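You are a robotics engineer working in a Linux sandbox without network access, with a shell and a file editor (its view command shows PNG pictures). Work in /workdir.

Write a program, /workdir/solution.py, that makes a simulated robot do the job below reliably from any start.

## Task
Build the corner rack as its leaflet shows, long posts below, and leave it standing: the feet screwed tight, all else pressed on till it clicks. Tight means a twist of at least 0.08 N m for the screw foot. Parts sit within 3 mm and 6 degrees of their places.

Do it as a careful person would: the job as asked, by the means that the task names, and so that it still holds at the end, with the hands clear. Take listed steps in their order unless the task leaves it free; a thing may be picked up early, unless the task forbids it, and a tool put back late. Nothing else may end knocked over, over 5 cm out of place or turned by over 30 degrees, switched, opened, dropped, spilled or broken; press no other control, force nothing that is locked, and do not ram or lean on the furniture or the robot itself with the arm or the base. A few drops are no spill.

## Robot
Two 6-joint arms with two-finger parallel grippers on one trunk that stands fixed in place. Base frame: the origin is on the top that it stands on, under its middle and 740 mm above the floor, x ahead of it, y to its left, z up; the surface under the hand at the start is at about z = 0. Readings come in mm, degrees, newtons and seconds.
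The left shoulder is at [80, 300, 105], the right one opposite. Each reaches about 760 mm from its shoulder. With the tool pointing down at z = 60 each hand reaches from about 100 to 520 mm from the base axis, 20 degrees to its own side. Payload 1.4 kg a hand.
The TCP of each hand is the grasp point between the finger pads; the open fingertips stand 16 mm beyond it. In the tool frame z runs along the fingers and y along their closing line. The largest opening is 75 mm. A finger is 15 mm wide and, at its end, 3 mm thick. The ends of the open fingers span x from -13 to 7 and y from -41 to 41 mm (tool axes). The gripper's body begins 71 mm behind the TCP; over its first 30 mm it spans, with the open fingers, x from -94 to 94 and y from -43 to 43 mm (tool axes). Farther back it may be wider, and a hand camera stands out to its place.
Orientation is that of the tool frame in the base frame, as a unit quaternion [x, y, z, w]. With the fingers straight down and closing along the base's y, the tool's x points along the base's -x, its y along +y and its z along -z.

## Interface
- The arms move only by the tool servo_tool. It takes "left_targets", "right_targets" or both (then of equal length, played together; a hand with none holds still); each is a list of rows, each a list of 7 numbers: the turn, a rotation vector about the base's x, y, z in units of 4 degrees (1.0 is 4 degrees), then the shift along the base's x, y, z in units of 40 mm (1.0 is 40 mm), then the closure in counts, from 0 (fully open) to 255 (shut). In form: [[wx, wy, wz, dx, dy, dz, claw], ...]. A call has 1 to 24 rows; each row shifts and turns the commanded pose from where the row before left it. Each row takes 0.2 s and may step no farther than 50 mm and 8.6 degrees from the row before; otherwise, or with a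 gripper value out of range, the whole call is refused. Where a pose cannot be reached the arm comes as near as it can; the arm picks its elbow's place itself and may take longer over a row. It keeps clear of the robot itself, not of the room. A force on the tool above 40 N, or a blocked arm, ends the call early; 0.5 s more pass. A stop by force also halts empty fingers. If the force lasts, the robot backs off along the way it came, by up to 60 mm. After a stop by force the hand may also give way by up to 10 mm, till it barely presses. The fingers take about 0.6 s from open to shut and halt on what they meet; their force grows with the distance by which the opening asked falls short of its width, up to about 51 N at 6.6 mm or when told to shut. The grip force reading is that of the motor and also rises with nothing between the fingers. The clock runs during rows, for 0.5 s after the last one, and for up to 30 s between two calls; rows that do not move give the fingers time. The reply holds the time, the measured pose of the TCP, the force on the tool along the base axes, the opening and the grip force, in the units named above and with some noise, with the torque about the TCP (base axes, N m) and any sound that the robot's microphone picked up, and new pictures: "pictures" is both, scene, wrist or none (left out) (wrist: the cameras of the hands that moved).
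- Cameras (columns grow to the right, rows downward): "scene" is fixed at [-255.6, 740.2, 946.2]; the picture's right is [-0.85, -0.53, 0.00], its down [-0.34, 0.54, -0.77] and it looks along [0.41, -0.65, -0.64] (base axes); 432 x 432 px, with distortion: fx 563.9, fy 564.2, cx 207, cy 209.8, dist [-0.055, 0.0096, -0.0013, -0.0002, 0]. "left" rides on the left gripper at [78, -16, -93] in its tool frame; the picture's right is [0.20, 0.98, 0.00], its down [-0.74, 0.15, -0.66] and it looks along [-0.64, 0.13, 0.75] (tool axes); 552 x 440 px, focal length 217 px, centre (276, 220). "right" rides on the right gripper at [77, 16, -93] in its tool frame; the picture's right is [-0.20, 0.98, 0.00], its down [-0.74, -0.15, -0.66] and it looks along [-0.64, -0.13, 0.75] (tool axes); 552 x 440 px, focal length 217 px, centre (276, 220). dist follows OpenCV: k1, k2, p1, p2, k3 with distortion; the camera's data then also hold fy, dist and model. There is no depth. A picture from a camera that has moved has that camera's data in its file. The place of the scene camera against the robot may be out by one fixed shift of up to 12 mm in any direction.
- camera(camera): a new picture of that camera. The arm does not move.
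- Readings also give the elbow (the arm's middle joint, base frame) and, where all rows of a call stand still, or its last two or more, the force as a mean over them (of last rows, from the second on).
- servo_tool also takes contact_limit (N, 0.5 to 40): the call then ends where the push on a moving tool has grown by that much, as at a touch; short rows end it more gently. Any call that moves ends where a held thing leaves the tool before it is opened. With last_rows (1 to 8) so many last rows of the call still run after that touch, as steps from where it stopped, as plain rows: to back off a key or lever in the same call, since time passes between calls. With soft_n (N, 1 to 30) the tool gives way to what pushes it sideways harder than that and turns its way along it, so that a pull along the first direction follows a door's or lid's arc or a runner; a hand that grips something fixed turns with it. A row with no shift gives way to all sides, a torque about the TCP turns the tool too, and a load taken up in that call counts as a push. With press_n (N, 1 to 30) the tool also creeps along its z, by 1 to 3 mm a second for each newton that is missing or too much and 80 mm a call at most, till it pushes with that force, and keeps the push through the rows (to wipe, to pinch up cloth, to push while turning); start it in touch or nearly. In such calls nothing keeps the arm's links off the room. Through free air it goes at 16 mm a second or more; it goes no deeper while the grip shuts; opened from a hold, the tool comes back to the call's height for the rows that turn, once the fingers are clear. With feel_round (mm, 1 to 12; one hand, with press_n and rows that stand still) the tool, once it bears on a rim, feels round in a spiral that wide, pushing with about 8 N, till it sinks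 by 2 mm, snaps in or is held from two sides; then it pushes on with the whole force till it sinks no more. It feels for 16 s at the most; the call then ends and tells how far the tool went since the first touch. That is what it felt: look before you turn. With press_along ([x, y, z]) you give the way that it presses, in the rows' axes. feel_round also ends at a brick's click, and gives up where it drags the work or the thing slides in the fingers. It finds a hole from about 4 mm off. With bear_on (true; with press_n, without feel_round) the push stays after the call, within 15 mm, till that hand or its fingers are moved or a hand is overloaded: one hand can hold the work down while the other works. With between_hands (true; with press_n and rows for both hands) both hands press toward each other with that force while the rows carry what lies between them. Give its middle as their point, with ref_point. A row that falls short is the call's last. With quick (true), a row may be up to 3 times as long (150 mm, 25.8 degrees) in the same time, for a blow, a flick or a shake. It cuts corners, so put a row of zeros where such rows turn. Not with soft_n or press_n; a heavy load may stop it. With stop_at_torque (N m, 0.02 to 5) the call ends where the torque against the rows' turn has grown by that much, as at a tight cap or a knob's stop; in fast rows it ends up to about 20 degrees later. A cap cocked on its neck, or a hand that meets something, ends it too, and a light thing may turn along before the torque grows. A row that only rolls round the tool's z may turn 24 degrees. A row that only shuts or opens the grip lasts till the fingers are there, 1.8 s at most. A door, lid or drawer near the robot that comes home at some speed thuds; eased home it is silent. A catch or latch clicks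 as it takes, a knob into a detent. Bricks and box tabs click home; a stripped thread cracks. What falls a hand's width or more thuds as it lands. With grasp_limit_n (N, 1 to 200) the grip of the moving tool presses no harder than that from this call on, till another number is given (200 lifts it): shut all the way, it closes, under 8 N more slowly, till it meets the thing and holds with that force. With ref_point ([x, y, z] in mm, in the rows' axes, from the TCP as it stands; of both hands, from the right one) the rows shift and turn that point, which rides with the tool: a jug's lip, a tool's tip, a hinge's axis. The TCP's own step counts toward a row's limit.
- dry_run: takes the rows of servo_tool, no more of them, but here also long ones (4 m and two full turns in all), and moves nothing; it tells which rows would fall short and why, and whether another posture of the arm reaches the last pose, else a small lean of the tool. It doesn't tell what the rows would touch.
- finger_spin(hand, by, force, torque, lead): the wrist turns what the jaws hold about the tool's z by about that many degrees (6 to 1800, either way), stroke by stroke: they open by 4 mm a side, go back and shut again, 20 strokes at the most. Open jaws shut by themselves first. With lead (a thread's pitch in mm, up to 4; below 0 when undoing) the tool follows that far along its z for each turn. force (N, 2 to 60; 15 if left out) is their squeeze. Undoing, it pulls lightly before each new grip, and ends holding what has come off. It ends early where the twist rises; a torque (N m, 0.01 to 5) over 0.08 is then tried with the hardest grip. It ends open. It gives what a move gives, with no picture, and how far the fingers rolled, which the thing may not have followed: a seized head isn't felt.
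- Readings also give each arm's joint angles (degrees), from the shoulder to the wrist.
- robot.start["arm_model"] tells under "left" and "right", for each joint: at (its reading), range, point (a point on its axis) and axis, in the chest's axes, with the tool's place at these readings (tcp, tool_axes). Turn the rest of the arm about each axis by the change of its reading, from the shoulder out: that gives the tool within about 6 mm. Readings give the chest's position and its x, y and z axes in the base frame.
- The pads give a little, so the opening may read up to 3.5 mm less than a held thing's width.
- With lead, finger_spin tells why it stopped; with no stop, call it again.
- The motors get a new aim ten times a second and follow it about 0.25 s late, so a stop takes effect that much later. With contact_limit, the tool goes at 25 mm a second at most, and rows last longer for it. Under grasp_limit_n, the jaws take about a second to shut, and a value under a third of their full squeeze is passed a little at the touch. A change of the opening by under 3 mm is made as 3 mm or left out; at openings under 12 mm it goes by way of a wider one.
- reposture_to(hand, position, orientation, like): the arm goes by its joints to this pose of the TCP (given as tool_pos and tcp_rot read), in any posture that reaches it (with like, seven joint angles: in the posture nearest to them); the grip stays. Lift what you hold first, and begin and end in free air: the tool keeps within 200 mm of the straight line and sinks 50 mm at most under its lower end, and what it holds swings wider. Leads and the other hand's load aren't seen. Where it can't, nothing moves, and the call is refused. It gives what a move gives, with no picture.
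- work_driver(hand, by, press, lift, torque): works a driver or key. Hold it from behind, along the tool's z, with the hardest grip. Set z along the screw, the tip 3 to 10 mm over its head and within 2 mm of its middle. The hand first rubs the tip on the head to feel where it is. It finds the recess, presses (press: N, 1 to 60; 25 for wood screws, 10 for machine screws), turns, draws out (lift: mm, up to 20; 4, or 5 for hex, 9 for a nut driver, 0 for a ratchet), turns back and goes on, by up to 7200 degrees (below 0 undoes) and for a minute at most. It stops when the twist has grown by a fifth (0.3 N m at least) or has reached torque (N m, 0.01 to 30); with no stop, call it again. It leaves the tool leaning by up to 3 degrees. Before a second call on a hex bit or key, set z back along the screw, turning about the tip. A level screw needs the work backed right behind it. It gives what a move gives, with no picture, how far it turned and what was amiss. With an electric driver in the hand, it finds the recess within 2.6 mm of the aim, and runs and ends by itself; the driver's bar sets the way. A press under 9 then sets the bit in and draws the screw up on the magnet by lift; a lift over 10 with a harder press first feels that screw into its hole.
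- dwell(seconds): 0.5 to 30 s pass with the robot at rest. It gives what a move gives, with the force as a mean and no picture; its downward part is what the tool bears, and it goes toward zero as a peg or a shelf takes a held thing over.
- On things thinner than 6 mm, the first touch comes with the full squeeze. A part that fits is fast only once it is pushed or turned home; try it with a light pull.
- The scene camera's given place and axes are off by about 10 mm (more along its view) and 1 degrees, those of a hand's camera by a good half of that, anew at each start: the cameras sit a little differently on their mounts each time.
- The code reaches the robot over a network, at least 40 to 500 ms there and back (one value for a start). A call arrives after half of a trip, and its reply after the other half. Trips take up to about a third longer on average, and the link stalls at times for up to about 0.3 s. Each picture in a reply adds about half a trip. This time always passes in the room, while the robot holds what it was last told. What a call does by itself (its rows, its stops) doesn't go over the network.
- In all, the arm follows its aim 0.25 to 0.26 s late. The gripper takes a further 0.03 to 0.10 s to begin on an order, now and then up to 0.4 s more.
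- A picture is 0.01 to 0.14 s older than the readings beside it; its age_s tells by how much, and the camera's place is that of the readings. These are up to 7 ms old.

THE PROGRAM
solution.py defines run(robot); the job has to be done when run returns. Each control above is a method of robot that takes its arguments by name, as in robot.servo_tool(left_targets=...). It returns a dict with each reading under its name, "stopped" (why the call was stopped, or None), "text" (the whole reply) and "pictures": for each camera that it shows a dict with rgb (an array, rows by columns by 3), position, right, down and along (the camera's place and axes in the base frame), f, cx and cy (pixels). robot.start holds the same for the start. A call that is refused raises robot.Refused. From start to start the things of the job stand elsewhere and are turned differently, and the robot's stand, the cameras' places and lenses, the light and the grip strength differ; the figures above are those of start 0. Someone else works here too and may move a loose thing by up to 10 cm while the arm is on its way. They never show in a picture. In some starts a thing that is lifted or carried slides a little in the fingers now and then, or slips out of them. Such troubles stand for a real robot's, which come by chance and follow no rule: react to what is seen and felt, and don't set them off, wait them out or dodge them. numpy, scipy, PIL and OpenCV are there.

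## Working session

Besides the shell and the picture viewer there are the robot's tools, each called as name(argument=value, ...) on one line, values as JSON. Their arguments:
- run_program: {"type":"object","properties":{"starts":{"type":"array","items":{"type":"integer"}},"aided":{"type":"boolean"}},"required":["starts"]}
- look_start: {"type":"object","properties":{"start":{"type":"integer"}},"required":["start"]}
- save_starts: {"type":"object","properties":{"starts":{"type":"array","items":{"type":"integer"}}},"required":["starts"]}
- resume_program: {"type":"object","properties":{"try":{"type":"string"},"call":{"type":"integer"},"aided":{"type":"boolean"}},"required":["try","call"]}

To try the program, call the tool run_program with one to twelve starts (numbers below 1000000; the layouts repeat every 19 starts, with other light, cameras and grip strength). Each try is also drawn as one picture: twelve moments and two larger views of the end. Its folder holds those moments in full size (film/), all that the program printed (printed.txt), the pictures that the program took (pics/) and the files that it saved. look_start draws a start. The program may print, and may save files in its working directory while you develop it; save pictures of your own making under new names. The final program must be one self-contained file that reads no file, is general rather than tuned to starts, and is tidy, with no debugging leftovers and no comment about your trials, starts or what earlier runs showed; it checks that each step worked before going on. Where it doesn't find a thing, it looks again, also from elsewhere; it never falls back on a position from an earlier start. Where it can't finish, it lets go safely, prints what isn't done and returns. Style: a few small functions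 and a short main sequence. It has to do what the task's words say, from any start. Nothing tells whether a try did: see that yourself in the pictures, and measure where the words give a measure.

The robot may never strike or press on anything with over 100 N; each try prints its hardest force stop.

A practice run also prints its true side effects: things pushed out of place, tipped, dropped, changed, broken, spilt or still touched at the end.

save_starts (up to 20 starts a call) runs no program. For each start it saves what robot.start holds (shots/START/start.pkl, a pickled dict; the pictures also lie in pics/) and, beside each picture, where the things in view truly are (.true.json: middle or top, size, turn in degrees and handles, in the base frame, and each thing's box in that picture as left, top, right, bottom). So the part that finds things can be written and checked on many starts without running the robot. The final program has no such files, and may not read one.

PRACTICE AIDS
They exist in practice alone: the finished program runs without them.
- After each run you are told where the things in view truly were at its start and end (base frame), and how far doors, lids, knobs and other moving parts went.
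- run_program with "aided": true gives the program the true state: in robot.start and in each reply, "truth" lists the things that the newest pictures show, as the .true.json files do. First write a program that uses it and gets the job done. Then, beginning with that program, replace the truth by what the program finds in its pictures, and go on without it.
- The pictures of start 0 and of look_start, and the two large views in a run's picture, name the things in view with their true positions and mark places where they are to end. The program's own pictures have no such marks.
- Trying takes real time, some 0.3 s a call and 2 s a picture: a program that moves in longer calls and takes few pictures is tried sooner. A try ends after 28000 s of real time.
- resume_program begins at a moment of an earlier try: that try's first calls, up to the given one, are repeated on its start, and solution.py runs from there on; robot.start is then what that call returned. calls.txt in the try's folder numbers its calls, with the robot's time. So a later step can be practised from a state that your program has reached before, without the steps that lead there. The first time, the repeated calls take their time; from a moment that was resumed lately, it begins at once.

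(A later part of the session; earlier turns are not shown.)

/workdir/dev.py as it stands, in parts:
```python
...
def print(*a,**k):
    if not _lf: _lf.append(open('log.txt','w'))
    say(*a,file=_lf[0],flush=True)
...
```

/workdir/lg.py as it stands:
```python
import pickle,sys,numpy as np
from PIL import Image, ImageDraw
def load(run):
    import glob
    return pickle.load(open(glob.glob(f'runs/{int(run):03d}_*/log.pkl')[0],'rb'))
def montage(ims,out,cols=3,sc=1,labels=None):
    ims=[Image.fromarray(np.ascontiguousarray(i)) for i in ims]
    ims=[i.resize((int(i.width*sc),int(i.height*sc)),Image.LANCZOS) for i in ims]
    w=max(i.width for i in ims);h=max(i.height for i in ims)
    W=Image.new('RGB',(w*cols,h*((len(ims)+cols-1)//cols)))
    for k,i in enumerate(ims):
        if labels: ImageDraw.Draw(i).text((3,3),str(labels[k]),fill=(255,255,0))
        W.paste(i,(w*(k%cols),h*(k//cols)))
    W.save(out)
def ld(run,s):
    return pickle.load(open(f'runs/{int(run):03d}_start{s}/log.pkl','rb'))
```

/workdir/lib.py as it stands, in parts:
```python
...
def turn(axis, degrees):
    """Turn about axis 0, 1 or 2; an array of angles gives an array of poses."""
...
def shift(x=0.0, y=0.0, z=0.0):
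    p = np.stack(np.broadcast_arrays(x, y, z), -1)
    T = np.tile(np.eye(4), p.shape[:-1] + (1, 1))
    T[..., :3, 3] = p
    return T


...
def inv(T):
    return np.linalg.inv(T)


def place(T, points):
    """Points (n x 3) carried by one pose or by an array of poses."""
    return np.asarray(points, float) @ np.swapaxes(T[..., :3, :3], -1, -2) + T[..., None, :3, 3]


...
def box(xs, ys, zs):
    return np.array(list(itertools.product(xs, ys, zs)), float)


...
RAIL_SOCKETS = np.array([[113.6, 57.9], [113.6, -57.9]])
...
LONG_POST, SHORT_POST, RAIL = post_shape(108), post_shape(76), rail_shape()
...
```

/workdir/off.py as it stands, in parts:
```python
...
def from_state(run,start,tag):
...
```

```bash
cd /workdir; free -m; cat /sys/fs/cgroup/memory.max /sys/fs/cgroup/memory.events /sys/fs/cgroup/memory.peak 2>/dev/null; df -h . | tail -1; for s in 57 66 70; do ls -la --time-style=full-iso runs/038_start$s | cut -c24-; tail -3 runs/038_start$s/printed.txt; tail -3 runs/038_start$s/calls.txt | cut -c1-200; tail -2 runs/038_start$s/log.txt; done; dmesg 2>/dev/null | tail -5
```

```text
               total        used        free      shared  buff/cache   available
Mem:            3984         375        3227          13         617        3609
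Swap:              0           0           0
/dev/vda        252G  9.5G   72G  12% /

nt    4096 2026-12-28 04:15:15.553600679 +0000 .
nt    4096 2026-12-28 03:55:54.777652808 +0000 ..
nt    7970 1970-01-01 00:00:00.000000000 +0000 calls.txt
nt    4096 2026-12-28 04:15:10.949600886 +0000 film
nt 1231233 1970-01-01 00:00:00.000000000 +0000 film.png
nt    3185 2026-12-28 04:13:16.153606041 +0000 log.txt
nt    4096 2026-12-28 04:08:33.135256423 +0000 pics
nt      31 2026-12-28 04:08:43.002289851 +0000 printed.txt
nt  114857 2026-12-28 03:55:36.694560694 +0000 solution.py
nt    9915 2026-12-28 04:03:28.194136806 +0000 state_0.pkl
nt    9915 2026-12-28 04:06:29.541125501 +0000 state_1.pkl
nt    9915 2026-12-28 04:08:43.002289851 +0000 state_2.pkl
nt    9915 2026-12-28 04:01:05.070385892 +0000 state_stock.pkl
stock 62; 0 148; 1 276; 2 364; 362 768.9 s servo_tool
363 772.8 s servo_tool
364 777.5 s servo_tool
STEP 3 turning the grey tray over call 364 t 777.5
   site 300 -120 75 23.3 [6.3 2.6 2.6 2.7 2.7 2.1 1.8 0.8 0.9 0.9]

nt    4096 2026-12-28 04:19:28.453589322 +0000 .
nt    4096 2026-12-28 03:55:54.777652808 +0000 ..
nt    7698 1970-01-01 00:00:00.000000000 +0000 calls.txt
nt    4096 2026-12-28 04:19:25.517589454 +0000 film
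nt 1152075 1970-01-01 00:00:00.000000000 +0000 film.png
nt    3121 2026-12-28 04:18:55.037590822 +0000 log.txt
nt    4096 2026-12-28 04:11:24.246729505 +0000 pics
nt      31 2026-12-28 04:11:35.386243503 +0000 printed.txt
nt  114857 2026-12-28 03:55:36.433806455 +0000 solution.py
nt    9915 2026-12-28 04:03:53.174356226 +0000 state_0.pkl
nt    9915 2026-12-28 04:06:17.766337201 +0000 state_1.pkl
nt    9915 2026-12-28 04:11:35.386243503 +0000 state_2.pkl
nt    9915 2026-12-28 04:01:11.422504203 +0000 state_stock.pkl
stock 62; 0 147; 1 238; 2 352; 350 802.9 s servo_tool
351 807.1 s servo_tool
352 810.9 s servo_tool
STEP 3 turning the grey tray over call 352 t 810.9
   site 380 -80 165 26.3 [7.3 2.7 2.8 2.8 2.8 4.  1.3 0.8 0.9 0.9]

nt    4096 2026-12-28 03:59:09.689644055 +0000 .
nt    4096 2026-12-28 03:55:54.777652808 +0000 ..
nt    1167 1970-01-01 00:00:00.000000000 +0000 calls.txt
nt    4096 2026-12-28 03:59:08.937644089 +0000 film
nt 1210168 1970-01-01 00:00:00.000000000 +0000 film.png
nt    4096 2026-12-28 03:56:30.436116646 +0000 pics
nt       0 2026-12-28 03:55:55.179208054 +0000 printed.txt
nt  114857 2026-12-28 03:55:54.783583500 +0000 solution.py
60 71.5 s servo_tool
61 71.5 s camera
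62 75.5 s servo_tooltail: cannot open 'runs/038_start70/log.txt' for reading: No such file or directory
```

```bash
cd /workdir && cat v.py w.sh; sed -n '/^STEP 15/,$p' runs/038_start58/log.txt | head -50 | cut -c1-220; grep -n "site\|relocate" runs/038_start58/log.txt
```

```text
# usage: v.py run start [fromstep [tostep]] [-a]  compact log view; hides good measures unless -a
import sys,re
a=[x for x in sys.argv[1:] if x[0]!='-']; al='-a' in sys.argv
lo=int(a[2]) if len(a)>2 else -1; hi=int(a[3]) if len(a)>3 else 99; step=-1; fn=[]
for l in open(f'runs/{int(a[0]):03d}_start{a[1]}/log.txt'):
    l=l.rstrip()
    if l.startswith('STEP'): step=int(l.split()[1])
    if not lo<=step<=hi or l.startswith(('MARK','Traceback','<run_path>')): continue
    m=re.match(r'  File .* in (\S+)',l)
    if m: fn.append(m[1]); continue
    if fn and l.startswith('    ') and not l.startswith(('      down','      push')): continue
    if fn: print('   TB',' '.join(fn)); fn=[]
    m=re.match(r'   measure .* q([\d.]+) h\d+ \[(.*)\] err (.*)',l)
    if m and not al:
        e=max(abs(float(v)) for v in m[3].split(',')) if m[3]!='None' else 0
        if float(m[1])>0.6 and e<=2 and max(abs(float(v)) for v in m[2].split())<4: continue
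    if not al and (re.match(r'\s+\d{4} 0\.',l) or 'snap' in l): continue
    print(re.sub(r'np\.float64|[\']','',re.sub(r' +',' ',l)).replace('[ ','[')[:210])
if fn: print('   TB',' '.join(fn))
#!/bin/sh
# w.sh run start from to : only troubles and odd measures
python3 v.py $1 $2 $3 $4 | grep -v "^ *together\|^ \[\|stroke\|gripped\|^== \| push 1\| push 2\| press \|handover\| site\|seek: lost \[\]" | grep -v "down \(-7\|-4\|-1\)\.0" | awk '/^STEP/{s=$0;next} {if(s){print s; s=""} print}' | python3 -c "
import sys,re
last=None
for l in sys.stdin:
    m=re.match(r' measure .* q([\d.]+) h\d+ \[(.*)\] err (.*)',l)
    if m and float(m[1])>0.45 and max(abs(float(v)) for v in m[2].split()[3:])<5 and (m[3]=='None' or max(abs(float(v)) for v in m[3].split(','))<=4): continue
    if l!=last: print(l.rstrip()[:150])
    last=l"
STEP 15 guard rail call 912 t 1968.4
== guard rail right [ 445.8 -183.3    3.6] 7.7 tilt 61
   measure guard rail q0.84 h163 [-1.1 -0.1  0.5  2.4  0.8  0. ] err -2,0,1
   gripped guard rail at 5.5 of 6.4 [ 0.1 -0.4 -0.3  0.1 -0.1  0.2]
   measure guard rail q0.90 h109 [ 3.1 -1.6  0.3  1.5  0.9  1.7] err -1,0,1
   measure guard rail q0.88 h106 [ 0.1  0.4  0.6 -0.4 -0.7  0.5] err 0,-1,1
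   together guard rail [(0, 'r', 0.85, 104, '0,-0,1'), (0, 'l', 0.91, 156, '-1,-4,1'), (1, 'r', 0.82, 394, '2,0,0'), (1, 'l', 0.74, 812, '0,-3,1')]
       [-1.7  1.9 -0.2  0.1 -0.3  1.4 -0.1  0.1  0.7  1.6  1.2  1.1 -0.   0.1 -0.2 -1.6 -2.7  0.6] 5.6
      down -7.0 [ 0.3 -0.7 -0.   1.3 -0.  -1.2] [0.9, 0.6, 1.7]
      push 18 False [-0.  -0.2 -0.2 -0.1  0.1 -0.3] [0.5, -0.6, -0.4] 25.8
   # 942 {'stopped': 'stopped in row 11 (right hand): the arm was blocked; the commanded pos', 'heard': 'snap'}
stopped in row 11 (right hand): the arm was blocked; the commanded pose is now the measured one; trying again
Traceback (most recent call last):
  File "solution.py", line 2124, in press_on
    part = scene.seated(tray, seat) or put_in(scene, name, tray, seat)
                                       ~~~~~~^^^^^^^^^^^^^^^^^^^^^^^^^
  File "solution.py", line 2079, in put_in
    if lower_in(arm, part, shift(*RANDOM.normal(0, scatter, 2)) @ tray.pose @ seat) and ("tray" in name or push_till_click(arm)):
                                                                                                           ~~~~~~~~~~~~~~~^^^^^
  File "solution.py", line 2099, in push_till_click
    arm.follow(aims.clip(JOINT_LOW, JOINT_HIGH))
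    ~~~~~~~~~~^^^^^^^^^^^^^^^^^^^^^^^^^^^^^^^^^^
  File "solution.py", line 938, in follow
    raise Stopped(reply["stopped"])
<run_path>.Stopped: stopped in row 11 (right hand): the arm was blocked; the commanded pose is now the measured one
   measure guard rail q0.50 h58 [ 1.   0.7 -0.5  3.2  3.   3.9] err 2,1,4
      down 8.0 [-0.1  0.1 -0.1 -1.3 -0.7 14.9] [1.4, 0.3, 3.2]
   measure guard rail q0.37 h73 [-0.5 -1.4 -3.1 16.4  6.1  0.5] err 18,9,-13
the guard rail is not where it was; trying again
   stock guard rail q0.11 h81 [  3.9  -0.  -12.6 -14.6   3.6  -0.2]
   seek: lost ['guard rail'] 6
   seek: lost ['guard rail'] 6
   seek: lost ['guard rail'] 6
   seek: lost ['guard rail'] 6
   seek: lost ['guard rail'] 6
the guard rail is nowhere to be seen; trying again
   seek: lost [] 6
== guard rail right [ 417.7 -198.    15.9] 7.8 tilt 64
   measure guard rail q0.49 h99 [-3.6 -2.2  1.3 -2.2 -1.7  0.1] err -2,-1,-0
   gripped guard rail at 5.5 of 6.4 [ 0.1  0.1  0.1 -0.3 -0.7 -1.4]
   measure guard rail q0.44 h67 [-0.3  0.6 -0.2 -2.3 -2.6  0.9] err -4,-2,5
   measure guard rail q0.17 h28 [ 1.7  0.7  1.6  0.9  0.8 -0.7] err -16,-10,9
   together guard rail [(0, 'r', 0.23, 48, '-3,-13,7'), (0, 'l', 0.22, 40, '-17,-6,3'), (0, 'l', 0.34, 66, '-6,-15,-1'), (0, 'l', 0.33, 52, '-23,-12,16'), (1, 'r', 0.15, 85, '-32,-19,-1'), (1, 'l', 0.22, 137, '-24,-17,2'
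the guard rail is not where it was; trying again
   measure guard rail q0.23 h38 [-4.4  3.3  0.1 -1.7 -2.7  3.8] err 2,-5,16
      down 8.0 [ 0.2  0.   0.1 -1.   0.2 15.6] [2.1, -0.3, 6.1]
   measure guard rail q0.62 h155 [  5.6  -1.2  11.5 -11.7  -4.8   1.7] err 0,2,-1
   stock guard rail q0.17 h99 [-0.8  2.7 -0.2  2.4  2.4  0.1]
   seek: lost ['guard rail'] 6
   seek: lost ['guard rail'] 12
34:   relocate grey tray right [ 314.1 -177.6   15. ] [ 322.5 -124.3   15. ] [5.4 5.4 5.3 5.3 5.5]
58:   site 300 -120 45 21.4 [6.3 1.9 2.  2.8 2.  2.  1.9 0.9 0.8 0.9]
166:   relocate finial right [ 149.  -428.9   10.4] [ 351.3 -287.4   10.4] [12.8 11.6 11.5 11.6 11.7]
185:   relocate finial right [ 148.3 -428.1   10.4] [ 348.9 -300.1   10.4] [13.3 11.2 11.7 15.6 14.1]
200:   relocate finial right [ 452.5 -353.2   10.4] [175.4  34.2  10.4] [10.4 12.2 13.  10.4 11.4]
215:   relocate finial right [ 543.2 -459.6   10.4] [ 359.8 -255.5   10.4] [14.  12.6 12.6 12.9 12.2]
```

View /workdir/runs/038_start58/film.png

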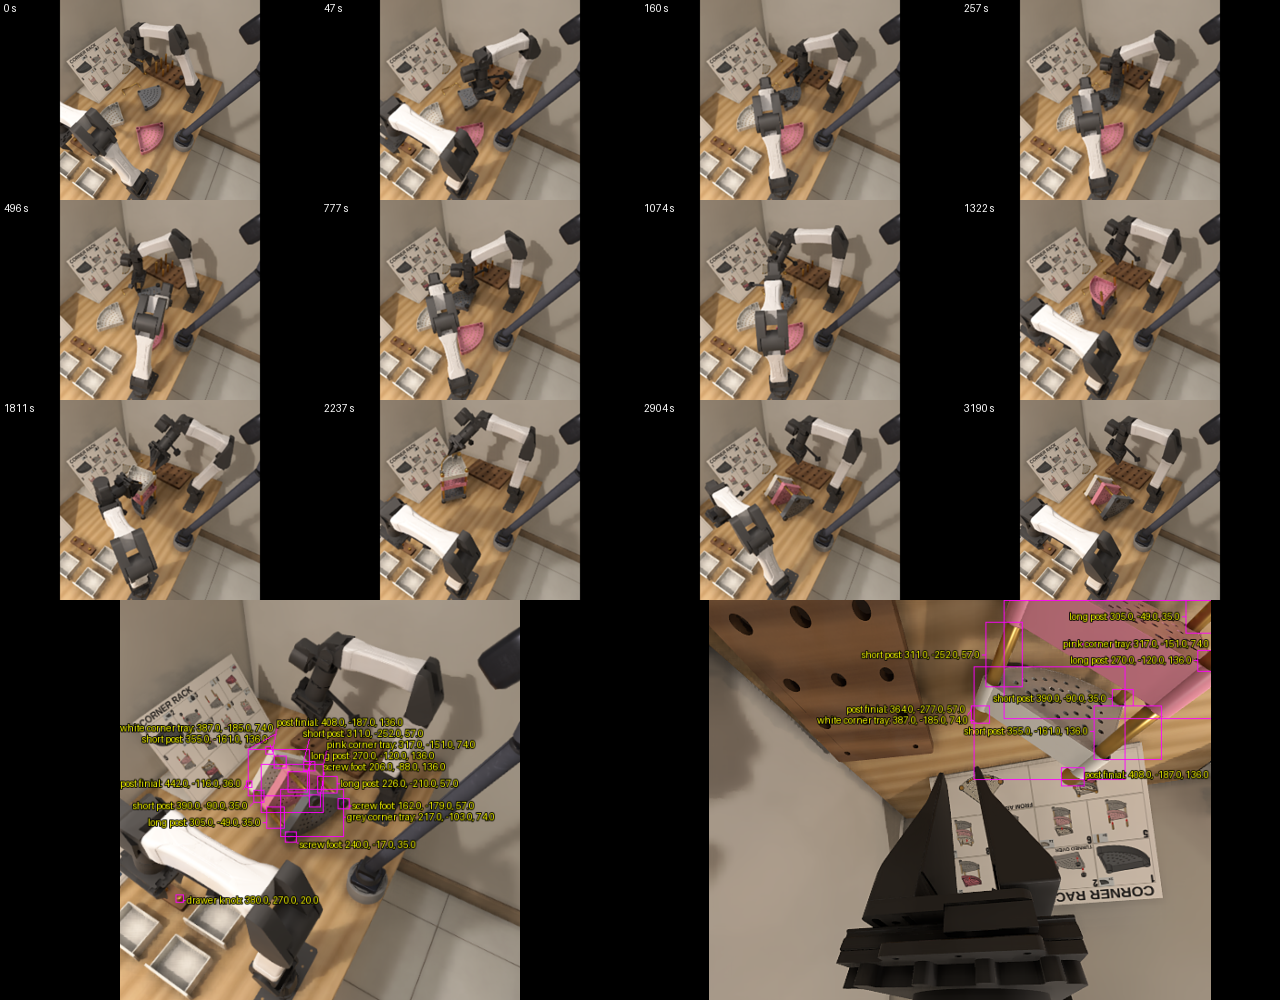

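```bash
cd /workdir && python3 v.py 38 60 11 11 -a | head -30; grep site runs/038_start60/log.txt; echo; python3 v.py 38 69 10 10 -a | head -12; grep site runs/038_start69/log.txt; echo;  python3 v.py 38 59 15 15 -a | head -12; grep site runs/038_start59/log.txt; echo; python3 v.py 38 61 7 7 -a | head -14; python3 v.py 38 61 11 11 -a | head -14
```

```text
STEP 11 white tray call 701 t 1420.7
== white tray right [406. 87. 14.6] 3.5 tilt 34
 measure white tray q0.70 h361 [-1.3 0.2 -0.6 -0.6 -0.8 0.2] err -1,1,-0
 gripped white tray at 2.0 of 2.5 [-0.1 0.2 0.1 -1.3 -0.6 0.4]
 measure white tray q0.70 h268 [-0. -0. 0.2 -0.4 -0.6 0.7] err 0,1,0
the white tray cannot be put in its place as it is held; trying again
 measure white tray q0.71 h273 [-0. -0. 0. 0. -0. -0.] err 1,-0,1
 down 5.0 [0.6 -0.6 0. 0.3 0.9 11.2] [0.9, 0.7, 0.4]
 measure white tray q0.72 h358 [-0. -0. 0.1 -1.7 0.3 0.4] err -0,1,0
 seek: lost [] 6
== white tray right [403.7 86.5 15.2] 3.6 tilt 34
 measure white tray q0.71 h368 [0.1 0.1 -0.1 -0.6 0.5 -0. ] err -1,1,0
 gripped white tray at 2.0 of 2.5 [0. -0. 0. -0.4 1. 0.6]
 measure white tray q0.67 h259 [0. -0.3 0.2 1. 0.5 0.3] err 1,-0,0
the white tray cannot be put in its place as it is held; trying again
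 measure white tray q0.73 h282 [0. 0. -0. -0. -0.1 0. ] err 1,1,0
 down 2.0 [0.3 -0.4 0.2 0.7 0.9 8.1] [0.1, 0.4, 0.0]
 measure white tray q0.71 h358 [-0.1 -0. 0.1 -1.1 -0.8 0. ] err -1,0,0
 seek: lost [] 0
== white tray right [402. 86.2 15.2] 4.5 tilt 34
 measure white tray q0.73 h375 [0.2 -0.1 -0.2 1. -0.1 0.1] err -0,0,0
 gripped white tray at 2.0 of 2.5 [0.1 0.1 -0.1 0.4 -0.3 1. ]
 measure white tray q0.69 h262 [-0.1 -0. 0.3 0.4 0. 0.6] err 2,-0,1
the white tray cannot be put in its place as it is held; trying again
 measure white tray q0.71 h272 [-0. 0. -0. 0. -0. -0.] err -0,1,1
 down -7.0 [0. -0.4 -0.1 1.4 0.6 0.3] [4.7, 4.8, 2.8]
 measure white tray q0.69 h355 [-0.1 0.2 -0. -0.7 0.8 0.3] err -1,1,-0
 seek: lost [] 3
== white tray right [402.3 86.8 15.6] 5.9 tilt 34
 measure white tray q0.71 h366 [-0.1 -0.1 0. 0.2 -0.2 -0.6] err -1,1,-0
   site 320 -140 210 24.3 [6.9 2.5 2.5 2.5 2.5 3.4 1.6 0.8 0.9 0.8]

STEP 10 short post call 735 t 1594.0
== short post right [379.1 -232.1 43. ] 1.9 tilt 36
 measure short post q0.70 h57 [0.1 0.4 -0.1 2.5 1.9 0. ] err 3,3,0
 gripped short post at 12.7 of 14.0 [-0.3 -0.5 -0. -0.2 -1. 1. ]
the short post cannot be put in its place as it is held; trying again
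 seek: lost [] 9
the short post cannot be put in its place as it is held; trying again
 seek: lost [] 9
the short post cannot be put in its place as it is held; trying again
 seek: lost [] 9
the short post cannot be put in its place as it is held; trying again
 seek: lost [] 9
   site 420 -100 90 24.7 [11.1  1.4  1.5  1.2  1.5  3.5  1.8  0.9  0.8  0.9]

STEP 15 guard rail call 1036 t 2189.3
== guard rail right [511.8 -360.5 14.1] 4.7 tilt 47
 measure guard rail q0.77 h139 [1.9 2.1 0.2 4. -1.1 -0. ] err 1,1,1
 gripped guard rail at 5.5 of 6.4 [-0.1 -0.1 -0.2 -0.1 -0.1 -0.2]
 measure guard rail q0.63 h60 [6.1 -9.1 0.4 3.6 4.3 1.2] err 5,5,-1
the guard rail cannot be put in its place as it is held; trying again
the guard rail cannot be put in its place as it is held; trying again
the guard rail cannot be put in its place as it is held; trying again
the guard rail cannot be put in its place as it is held; trying again
the guard rail cannot be put in its place as it is held; trying again
the guard rail cannot be put in its place as it is held; trying again
the guard rail cannot be put in its place as it is held; trying again
   site 420 -100 75 18.0 [7.6 1.2 1.2 1.2 1.2 1.6 1.4 0.9 0.8 0.9]

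STEP 7 pink tray call 738 t 1736.1
== pink tray left [208.9 147.4 15. ] 3.1 tilt 24
 measure pink tray q0.92 h343 [0.1 -0.1 -0.1 -0.4 -2.1 -0.5] err 1,-1,-1
 gripped pink tray at 3.0 of 2.5 [0.1 -0.2 -0.1 0.1 -0.2 -0.6]
 measure pink tray q0.91 h262 [0.1 0. -0.2 1.1 -0.4 -0.5] err 0,-1,-0
the pink tray cannot be put in its place as it is held; trying again
 measure pink tray q0.85 h244 [0. -0. 0.1 0.1 0.1 0.1] err 0,-0,-0
 down -7.0 [0.2 0.3 0.1 -0.2 -0.6 0.2] [0.7, 0.7, 6.2]
 measure pink tray q0.91 h335 [0. -0. 0.4 0.5 0.2 0.2] err 1,0,-0
 seek: lost [] 9
== pink tray right [208.5 147.4 14.9] 3.8 tilt 24
 measure pink tray q0.84 h377 [0.2 0.1 0.1 -1. -0.8 0.7] err -1,2,1
 gripped pink tray at 2.2 of 2.5 [0.1 -0.1 -0.1 0. -0. 1.2]
 measure pink tray q0.86 h228 [0.3 0.3 0.2 -0.2 0.2 1.5] err 0,1,2
STEP 11 white tray call 927 t 2071.2
== white tray left [447.8 135.7 15.4] 1.8 tilt 34
 measure white tray q0.72 h389 [-0.1 0.5 -0.1 0.3 -1.7 -0.3] err 0,-1,0
 gripped white tray at 1.9 of 2.5 [0.1 0. -0. -0.4 -0.5 0.9]
 measure white tray q0.74 h293 [0.3 -0.2 -0.1 1.3 1.2 1.3] err 1,0,1
the white tray cannot be put in its place as it is held; trying again
 measure white tray q0.76 h302 [0. -0. 0. -0.1 0.1 0. ] err -0,-0,0
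 down -7.0 [0.2 -0.5 0.1 1.2 0.9 0.1] [2.9, -2.9, 4.3]
 measure white tray q0.73 h387 [0.1 -0.2 -0. 0.7 0. 0.4] err -0,-1,0
 seek: lost [] 6
== white tray left [447.1 135.3 15.3] 2.1 tilt 44
 measure white tray q0.74 h373 [0.3 0. -0.2 1.8 -1.4 0.1] err -0,-1,0
 gripped white tray at 1.9 of 2.5 [-0. 0.2 -0. -0.4 -0.6 0.5]
 measure white tray q0.57 h118 [-0. 0.2 0. 0.7 0.6 0.7] err 1,1,1
```

```bash
cd /workdir && python3 v.py 38 63 15 15 -a | head -40;  python3 v.py 38 61 3 3 -a | head -50
```

```text
STEP 15 guard rail call 1072 t 2267.1
 relocate guard rail right [511.3 -376.3 3.6] [184.7 -262.2 3.8] [11.9]
 measure guard rail q0.79 h100 [-0.2 0.1 -0.1 -1. -0.8 0. ] err -0,-1,1
 gripped guard rail at 10.0 of 6.4 [-0.3 -0.1 -0.1 0.7 -0.5 1.1]
the guard rail is not where it was; trying again
 seek: lost [] 9
 relocate guard rail right [512.2 -378. 3.6] [174.1 -265.9 3.8] [12.3]
 measure guard rail q0.77 h88 [1.4 -1.9 1.3 0.1 0.7 -0.1] err 1,0,1
 gripped guard rail at 0.0 of 6.4 [-0.1 0.1 0.1 0. 0.1 -1.3]
the guard rail is not where it was; trying again
 seek: lost [] 9
 relocate guard rail right [512.6 -378.7 3.6] [393.5 -152.1 3.8] [44.3 45.2 43. 43.5 44.4]
 measure guard rail q0.69 h107 [0.4 -1.4 0.8 -0. 1.2 -0.1] err 0,-0,1
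 gripped guard rail at 0.0 of 6.4 [0.1 -0.3 -0.2 -0.2 -0.3 0.8]
the guard rail is not where it was; trying again
 seek: lost [] 9
 relocate guard rail right [527.4 -370.5 3.6] [181.4 -264.4 3.8] [14.1]
 measure guard rail q0.78 h138 [0.4 0.9 0.2 0.4 1.6 -0.1] err 0,2,1
 # 1186 {stopped: stopped in row 2 (right hand): the held thing left the tool; the comma}
stopped in row 2 (right hand): the held thing left the tool; the commanded pose is now the measured one; trying again
   TB fetch grasp grip follow
 seek: lost [] 9
 relocate guard rail right [527.8 -368.9 3.6] [444.2 -177.7 3.8] [15.]
 measure guard rail q0.47 h86 [1. 0.1 -5.5 -0.8 7.5 -0.1] err -1,3,-8
 gripped guard rail at 0.0 of 6.4 [-0.2 0.2 0.3 -0.5 -0.6 -0.1]
the guard rail is not where it was; trying again
 seek: lost [] 9
 relocate guard rail right [530. -367.3 3.6] [462.9 -126.5 3.8] [24.2 20.1 21. 22.4 21.5]
 measure guard rail q0.78 h170 [-0.6 -0.5 -0.1 -0.2 -0. -0. ] err -1,0,1
 gripped guard rail at 0.0 of 6.4 [-0. -0.1 0.2 -0.9 -0.3 -0.5]
the guard rail is not where it was; trying again
 seek: lost [] 9
 relocate guard rail right [529.1 -368.4 3.6] [167.1 -209. 3.8] [26.5]
 measure guard rail q0.73 h159 [-0.9 -0.6 -0.4 0.2 0.4 0.1] err -0,-1,1
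 gripped guard rail at 0.0 of 6.4 [-0.2 0.2 0.2 -1.1 0.4 -0.6]
the guard rail is not where it was; trying again
   TB run experiment persist persist press_on put_in take_for lay_ready relocate fetch grasp

STEP 3 turning the grey tray over call 349 t 757.8
 site 280 -80 75 31.2 [7.1 2.7 2.7 2.8 2.8 2.2 2.9 0.9 6.3 0.9]
 relocate guard rail right [490.4 -100. 5.5] [461.1 -137.2 3.8] [8.6]
 measure guard rail q0.70 h162 [3. 2.4 1.6 4. -0.9 -0.1] err 1,0,3
 gripped guard rail at 0.0 of 6.4 [-0. -0.1 0.1 -0.3 -0.3 0.3]
the guard rail is not where it was; trying again
 seek: lost [] 9
 site 300 -80 60 33.5 [7.3 3.1 2.9 3. 2.9 2.2 3.7 0.9 6.5 1. ]
 relocate guard rail right [493.3 -98. 3.6] [174.4 -29.7 3.8] [9.1 13. 8.9 9.9 9.3 8.3 8.4 8.9 8.4 10. ]
 measure guard rail q0.77 h176 [-0.4 0.9 -0.1 1.3 -1. -0.1] err 2,1,1
 gripped guard rail at 0.0 of 6.4 [0.3 0.1 0.1 -0.2 0.4 1.2]
the guard rail is not where it was; trying again
 seek: lost [] 9
 site 280 -80 75 35.2 [7. 2.9 2.7 3.3 3.3 3.5 3.7 1. 6.6 1.1]
 relocate guard rail right [494.9 -97.9 3.6] [133.3 -57.5 3.8] [11.5 9.9 11.3 11.6 12.8]
 measure guard rail q0.78 h188 [-0.2 1.3 0.4 -0.1 0.7 0. ] err 1,1,1
 gripped guard rail at 0.0 of 6.4 [-0. -0.2 -0.1 0.7 -0.5 1.2]
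the guard rail is not where it was; trying again
 seek: lost [] 9
 site 280 -80 75 35.0 [7. 2.7 2.8 3.4 3.2 2.9 3.8 1.4 6.4 1.3]
 relocate guard rail right [494. -96. 3.6] [160.6 -54.6 3.8] [12.8 16.4]
 measure guard rail q0.65 h219 [-0.1 0.6 -1.4 -2.2 2.2 -0.8] err -1,2,1
 gripped guard rail at 0.0 of 6.4 [0.2 -0.2 -0. -0.2 -0.6 -0.1]
the guard rail is not where it was; trying again
 seek: lost [] 9
 site 280 -80 90 40.1 [7. 4.2 4. 2.8 3.3 3.8 5.4 1.8 6.7 1. ]
 relocate guard rail right [493.5 -93.7 3.6] [484.5 -119.1 3.8] [10.6 9.1]
 measure guard rail q0.70 h237 [0.1 0.3 -0.2 -0. -1.2 -0.6] err -0,1,1
 gripped guard rail at 0.0 of 6.4 [-0.2 0. 0.1 -0.8 -0.2 0.2]
the guard rail is not where it was; trying again
 stock guard rail q0.43 h266 [-0.8 -0.9 9. 10.5 1.8 -0.1]
 seek: lost [] 9
 site 340 -120 90 42.0 [9.3 2.8 2.8 3.4 3.4 5.2 5.7 1. 6.6 1.9]
 relocate guard rail right [504. -93.1 3.6] [198.3 -51.9 3.8] [9.2 8.8 8.9 10.4 9.1 9.1 8.6 8.5 9.2 9. ]
 measure guard rail q0.78 h239 [0.1 0.5 4.3 1.3 0.2 -0.6] err -0,2,1
 gripped guard rail at 5.5 of 6.4 [-0.6 0.1 -0.2 -0.4 -1.8 -0.4]
 measure guard rail q0.78 h243 [-12. 12.3 -0.9 -4.3 -2.3 3.5] err -3,-1,-4
 measure guard rail q0.82 h249 [-0.6 -0.1 0.2 -1.5 -1.4 1.1] err -4,-1,-2
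 down -7.0 [0.6 -0.2 0. 1.9 2.4 -3.8] [0.1, 0.3, 3.2]
 measure guard rail q0.29 h89 [1.2 -2.1 3.8 5.4 3.7 0.1] err -1,1,1
the guard rail is not where it was; trying again
 seek: lost [] 9
 site 320 -120 60 34.8 [9.7 2.8 1.7 2.6 1.6 2.9 4.1 1.7 6.7 1. ]
 relocate finial right [208.6 -211.1 10.4] [144.9 -99.8 10.4] [27.5 14.6 18.3 15.5 24.2 18.6 25.1 12.4 13.3 11.7]
 measure finial q0.75 h48 [-0.2 -0.4 -0.4 0.8 1. 0. ] err 0,2,-1
 gripped finial at 29.6 of 31.3 [-0. -0.1 -0.4 0.1 0.5 0.6]
 down -7.0 [0.8 -0.3 0.1 0.3 0.9 -0.7] [-0.4, 0.3, 6.7]
 measure finial q0.88 h56 [0.4 0. -1.1 -5.3 1.9 0. ] err 1,1,0
 handover 1.2099092719943085 1.2099092719943085 [335. 61.4 203.6] [0.2 1. 0. ] 0.6316220616665857
 measure grey tray q0.76 h247 [-0.5 0.2 0.1 -0.3 1.3 0.1] err -0,1,0
```

```bash
cd /workdir && cat > m4.py <<'E'
from off import *
import sys
run,start,tag,lo,hi=map(int,sys.argv[1:6])
sc,arms,L=from_state(run,start,tag); link=arms[0].link; R=arms[1]
def true_rail(k):
    for j in range(k,0,-1):
        for t in L[j].get('truth') or []:
            if 'rail' in t['name']: return j,t
x,y=RAIL_SOCKETS[0]
line=np.vstack([np.linspace(*p.reshape(2,-1,3).mean(1),12) for p in RAIL.pieces])
for k in range(lo,hi):
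    r=L[k]; rows=r['kw'].get('right_targets')
    if rows and rows[-1][6]==255 and 'grasp_limit_n' in r['kw']:
        link.state=L[k-1]; T=R.pose; j,t=true_rail(k)
        P=shift(*t['centre'])@turn(2,t['yaw']-90)@turn(1,t['tilt'])@shift(-5.5,0,-25)
        q=place(inv(T)@P,line); q=q[np.abs(q[:,0]+1)<8]; q=q[np.abs(q[:,1])<12]
        tips=place(T,box((-8,6),(-3,3),[17]))
        print(k,'open',L[k-1]['right_gripper_width'],'->',r['right_gripper_width'],'z',T[:3,2].round(2),'y',T[:3,1].round(2),'tipz',tips[:,2],'rod',q[[0,len(q)//2,-1]].ravel() if len(q) else None,t['tilt'],L[k-1]['right_ft_force'])
E
python3 m4.py 38 61 2 349 560; python3 m4.py 38 61 14 1160 1199; python3 m4.py 38 63 14 1072 1280;  python3 m4.py 38 58 14 912 940
```

```text
359 open 11.8 -> 0.0 z [-0.1  0.1 -1. ] y [-0.8 -0.6 -0. ] tipz [9.  8.8 7.2 7.1] rod [-8.6  3.8  7.3 -4.3  3.7  5.5  4.9 -3.2  4.6] 87 [0.7, -0.7, 0.5]
396 open 11.1 -> 0.0 z [ 0.1  0.1 -1. ] y [-0.8 -0.6 -0.1] tipz [7.7 7.3 7.5 7.1] rod [-8.   1.5  6.4 -2.5  2.2  4.4  6.2 -2.8  3.8] 88 [-1.1, 0.1, 0.2]
430 open 11.1 -> 0.0 z [ 0. -0. -1.] y [-0.8 -0.6 -0. ] tipz [7.7 7.6 8.4 8.4] rod [-8.4 -6.7 10.6  1.8  2.9  5.9  7.   2.6  4.6] 89 [2.4, 1.2, 0.6]
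466 open 11.1 -> 0.0 z [ 0.2  0.3 -0.9] y [-0.5  0.9  0.2] tipz [11.5 12.5  6.9  7.8] rod [-7.9 -6.3  9.8  1.9  0.6  7.6  6.5  0.4  7.3] 87 [-2.1, -2.0, -0.3]
502 open 11.1 -> 0.0 z [ 0.3  0.3 -0.9] y [-0.5  0.8  0.1] tipz [12.4 13.   7.3  7.8] rod [-6.5 -3.7  9.4  1.9 -0.4  6.9  6.5 -1.1  6.4] 87 [-2.8, -2.2, 0.0]
535 open 11.1 -> 5.5 z [ 0.3  0.2 -0.9] y [-0.7  0.7 -0. ] tipz [11.4 11.2  6.6  6.4] rod [-6.9 -2.8  7.3 -0.2 -0.4  5.   6.  -2.4  4.8] 80 [-3.9, -2.0, -0.7]
1173 open 20.4 -> 5.9 z [ 0.2  0.1 -1. ] y [-1.  -0.2 -0.2] tipz [3.9 2.7 3.1 1.9] rod [-8.5  2.5 16.7 -2.2  2.5 15.   5.7  2.6 12.8] 75 [-2.0, -1.9, 2.6]
1084 open 12.2 -> 10.0 z [ 0.4 -0.2 -0.9] y [ 0.9 -0.   0.4] tipz [ 7.5 10.   5.   7.6] rod [-8.2 -2.1 13.6 -0.7  2.5 11.5  6.8  0.   9.3] 74 [-0.9, 0.2, -0.2]
1120 open 11.9 -> 0.0 z [ 0.3 -0.1 -0.9] y [1.  0.  0.3] tipz [ 9.2 11.   8.2  9.9] rod [-8.4  4.1  9.9 -3.4  4.6  8.1  6.6 -1.8  5.3] 87 [-1.5, 0.1, 0.4]
1154 open 11.1 -> 0.0 z [ 0.3 -0.3 -0.9] y [0.9 0.  0.3] tipz [11.  13.1  7.1  9.3] rod [-8.6 -2.7 20.7  0.7  8.  16.6  7.  11.7 13.2] 85 [-1.7, -0.2, 0.3]
1186 open 11.1 -> 0.0 z [ 0.4 -0.1 -0.9] y [0.9 0.1 0.4] tipz [ 8.6 10.9  6.2  8.6] rod [-8.8 -1.5  4.9 -1.3  9.2  2.9  6.8  9.3 -0.9] 92 [-0.6, 1.2, 0.6]
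1217 open 11.1 -> 0.0 z [ 0.4 -0.1 -0.9] y [ 0.9 -0.   0.4] tipz [ 9.5 11.9  7.7 10.2] rod [-7.9  2.3 12.1 -0.1  8.1  9.8  5.5  8.1  7.2] 87 [-1.1, -0.8, 0.9]
1249 open 11.1 -> 0.0 z [ 0.2  0.  -1. ] y [1.  0.1 0.2] tipz [8.3 9.4 8.6 9.6] rod [-8.4 -6.6 11.2  0.1  3.   8.5  6.9  3.2  6.7] 87 [1.5, 0.3, 1.1]
920 open 20.2 -> 5.5 z [-0.1  0.1 -1. ] y [-0.8  0.5  0.2] tipz [2.5 3.8 1.8 3. ] rod [ 6.4 -1.7 11.1 -1.5 -1.7 13.3 -7.8 -1.7 15. ] 74 [3.6, 0.3, 1.4]
```

```bash
cd /workdir && cat > m5.py <<'E'
from off import *
import sys
run,start,lo,hi=map(int,sys.argv[1:5]); L=ld(run,start); last=None
for k in range(lo,min(hi,len(L))):
    for t in L[k].get('truth') or []:
        if sys.argv[5] in t['name']:
            s=(t['centre'],t['yaw'],t['tilt'],t.get('size'))
            if s!=last: print(k,L[k]['call'],s)
            last=s
E
python3 m5.py 38 61 0 560 rail; python3 m5.py 38 63 0 1280 rail
```

```text
0 start ([493.0, -101.0, 4.0], -105.0, 72, [127.0, 24.0, 50.0])
355 servo_tool ([491.0, -101.0, 10.0], -105.0, 82, [127.0, 24.0, 50.0])
356 servo_tool ([490.0, -102.0, 16.0], -103.0, 89, [127.0, 24.0, 50.0])
358 servo_tool ([490.0, -102.0, 15.0], -103.0, 88, [127.0, 24.0, 50.0])
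359 servo_tool ([490.0, -101.0, 14.0], -103.0, 87, [127.0, 24.0, 50.0])
361 servo_tool ([490.0, -101.0, 14.0], -102.0, 87, [127.0, 24.0, 50.0])
362 servo_tool ([492.0, -100.0, 4.0], -105.0, 72, [127.0, 24.0, 50.0])
394 servo_tool ([490.0, -101.0, 14.0], -103.0, 86, [127.0, 24.0, 50.0])
395 servo_tool ([490.0, -101.0, 13.0], -102.0, 86, [127.0, 24.0, 50.0])
396 servo_tool ([490.0, -100.0, 15.0], -100.0, 88, [127.0, 24.0, 50.0])
398 servo_tool ([490.0, -99.0, 14.0], -99.0, 87, [127.0, 24.0, 50.0])
399 servo_tool ([493.0, -98.0, 4.0], -103.0, 72, [127.0, 24.0, 50.0])
428 servo_tool ([492.0, -99.0, 5.0], -103.0, 77, [127.0, 24.0, 50.0])
429 servo_tool ([491.0, -99.0, 12.0], -101.0, 84, [127.0, 24.0, 50.0])
430 servo_tool ([490.0, -98.0, 16.0], -97.0, 89, [127.0, 24.0, 50.0])
431 servo_tool ([490.0, -98.0, 14.0], -98.0, 87, [127.0, 24.0, 50.0])
432 servo_tool ([490.0, -97.0, 13.0], -97.0, 86, [127.0, 24.0, 50.0])
433 servo_tool ([492.0, -96.0, 4.0], -99.0, 72, [127.0, 24.0, 50.0])
463 servo_tool ([492.0, -96.0, 6.0], -100.0, 75, [127.0, 24.0, 50.0])
464 servo_tool ([491.0, -94.0, 12.0], -101.0, 86, [127.0, 24.0, 50.0])
465 servo_tool ([492.0, -95.0, 9.0], -100.0, 81, [127.0, 24.0, 50.0])
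466 servo_tool ([491.0, -94.0, 12.0], -102.0, 87, [127.0, 24.0, 50.0])
468 servo_tool ([492.0, -95.0, 9.0], -101.0, 80, [127.0, 24.0, 50.0])
469 servo_tool ([493.0, -96.0, 4.0], -99.0, 72, [127.0, 24.0, 50.0])
500 servo_tool ([493.0, -95.0, 5.0], -99.0, 73, [127.0, 24.0, 50.0])
501 servo_tool ([493.0, -95.0, 8.0], -99.0, 79, [127.0, 24.0, 50.0])
502 servo_tool ([503.0, -94.0, 13.0], -92.0, 87, [127.0, 24.0, 50.0])
503 servo_tool ([503.0, -95.0, 12.0], -92.0, 86, [127.0, 24.0, 50.0])
504 servo_tool ([504.0, -96.0, 9.0], -91.0, 80, [127.0, 24.0, 50.0])
505 servo_tool ([505.0, -95.0, 4.0], -86.0, 72, [127.0, 24.0, 50.0])
534 servo_tool ([505.0, -94.0, 9.0], -87.0, 80, [127.0, 24.0, 50.0])
535 servo_tool ([505.0, -92.0, 13.0], -88.0, 80, [127.0, 24.0, 50.0])
536 servo_tool ([504.0, -93.0, 35.0], -88.0, 79, [127.0, 24.0, 50.0])
538 servo_tool ([201.0, -52.0, 52.0], -89.0, 90, [127.0, 24.0, 50.0])
540 servo_tool ([201.0, -51.0, 34.0], -89.0, 91, [127.0, 24.0, 50.0])
541 servo_tool ([200.0, -51.0, 32.0], -89.0, 90, [127.0, 24.0, 50.0])
542 servo_tool ([200.0, -51.0, 27.0], -89.0, 90, [127.0, 24.0, 50.0])
543 servo_tool ([201.0, -51.0, 23.0], -89.0, 90, [127.0, 24.0, 50.0])
544 servo_tool ([201.0, -51.0, 20.0], -89.0, 90, [127.0, 24.0, 50.0])
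545 servo_tool ([201.0, -52.0, 17.0], -89.0, 90, [127.0, 24.0, 50.0])
546 servo_tool ([201.0, -52.0, 14.0], -89.0, 90, [127.0, 24.0, 50.0])
547 servo_tool ([201.0, -51.0, 11.0], -89.0, 90, [127.0, 24.0, 50.0])
548 servo_tool ([201.0, -50.0, 11.0], -90.0, 88, [127.0, 24.0, 50.0])
549 servo_tool ([201.0, -50.0, 11.0], -90.0, 87, [127.0, 24.0, 50.0])
550 servo_tool ([201.0, -49.0, 11.0], -90.0, 85, [127.0, 24.0, 50.0])
551 servo_tool ([201.0, -49.0, 11.0], -90.0, 84, [127.0, 24.0, 50.0])
552 servo_tool ([204.0, -49.0, 5.0], -85.0, 74, [127.0, 24.0, 50.0])
553 servo_tool ([204.0, -48.0, 4.0], -84.0, 72, [127.0, 24.0, 50.0])
0 start ([511.0, -377.0, 4.0], 41.0, 72, [127.0, 24.0, 50.0])
1078 servo_tool ([514.0, -376.0, 10.0], 42.0, 82, [127.0, 24.0, 50.0])
1079 servo_tool ([515.0, -376.0, 11.0], 40.0, 91, [127.0, 24.0, 50.0])
1080 servo_tool ([514.0, -377.0, 10.0], 40.0, 92, [127.0, 24.0, 50.0])
1081 servo_tool ([512.0, -377.0, 5.0], 41.0, 75, [127.0, 24.0, 50.0])
1082 servo_tool ([512.0, -378.0, 5.0], 42.0, 75, [127.0, 24.0, 50.0])
1083 servo_tool ([512.0, -378.0, 5.0], 42.0, 74, [127.0, 24.0, 50.0])
1086 servo_tool ([512.0, -378.0, 4.0], 42.0, 72, [127.0, 24.0, 50.0])
1118 servo_tool ([515.0, -378.0, 14.0], 43.0, 87, [127.0, 24.0, 50.0])
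1119 servo_tool ([517.0, -377.0, 19.0], 44.0, 89, [127.0, 24.0, 50.0])
1120 servo_tool ([515.0, -376.0, 14.0], 42.0, 87, [127.0, 24.0, 50.0])
1121 servo_tool ([516.0, -376.0, 15.0], 43.0, 88, [127.0, 24.0, 50.0])
1122 servo_tool ([515.0, -377.0, 14.0], 43.0, 86, [127.0, 24.0, 50.0])
1123 servo_tool ([513.0, -378.0, 4.0], 43.0, 72, [127.0, 24.0, 50.0])
1152 servo_tool ([518.0, -376.0, 22.0], 46.0, 90, [127.0, 24.0, 50.0])
1153 servo_tool ([516.0, -376.0, 11.0], 43.0, 83, [127.0, 24.0, 50.0])
1154 servo_tool ([525.0, -371.0, 10.0], 47.0, 85, [127.0, 24.0, 50.0])
1155 servo_tool ([525.0, -371.0, 9.0], 47.0, 84, [127.0, 24.0, 50.0])
1156 servo_tool ([529.0, -371.0, 7.0], 47.0, 79, [127.0, 24.0, 50.0])
1157 servo_tool ([528.0, -371.0, 4.0], 47.0, 72, [127.0, 24.0, 50.0])
1185 servo_tool ([531.0, -370.0, 11.0], 47.0, 83, [127.0, 24.0, 50.0])
1186 servo_tool ([528.0, -358.0, 22.0], 37.0, 92, [127.0, 24.0, 50.0])
1188 servo_tool ([530.0, -362.0, 15.0], 41.0, 87, [127.0, 24.0, 50.0])
1189 servo_tool ([529.0, -365.0, 13.0], 39.0, 99, [127.0, 24.0, 50.0])
1216 servo_tool ([530.0, -363.0, 11.0], 39.0, 85, [127.0, 24.0, 50.0])
1217 servo_tool ([536.0, -366.0, 15.0], 48.0, 87, [127.0, 24.0, 50.0])
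1218 servo_tool ([536.0, -366.0, 15.0], 47.0, 87, [127.0, 24.0, 50.0])
1219 servo_tool ([534.0, -367.0, 12.0], 46.0, 91, [127.0, 24.0, 50.0])
1220 servo_tool ([531.0, -368.0, 4.0], 50.0, 72, [127.0, 24.0, 50.0])
1248 servo_tool ([534.0, -367.0, 15.0], 52.0, 88, [127.0, 24.0, 50.0])
1249 servo_tool ([533.0, -367.0, 14.0], 51.0, 87, [127.0, 24.0, 50.0])
1250 servo_tool ([533.0, -367.0, 12.0], 50.0, 85, [127.0, 24.0, 50.0])
1251 servo_tool ([532.0, -367.0, 13.0], 52.0, 86, [127.0, 24.0, 50.0])
1252 servo_tool ([530.0, -368.0, 4.0], 51.0, 72, [127.0, 24.0, 50.0])
```

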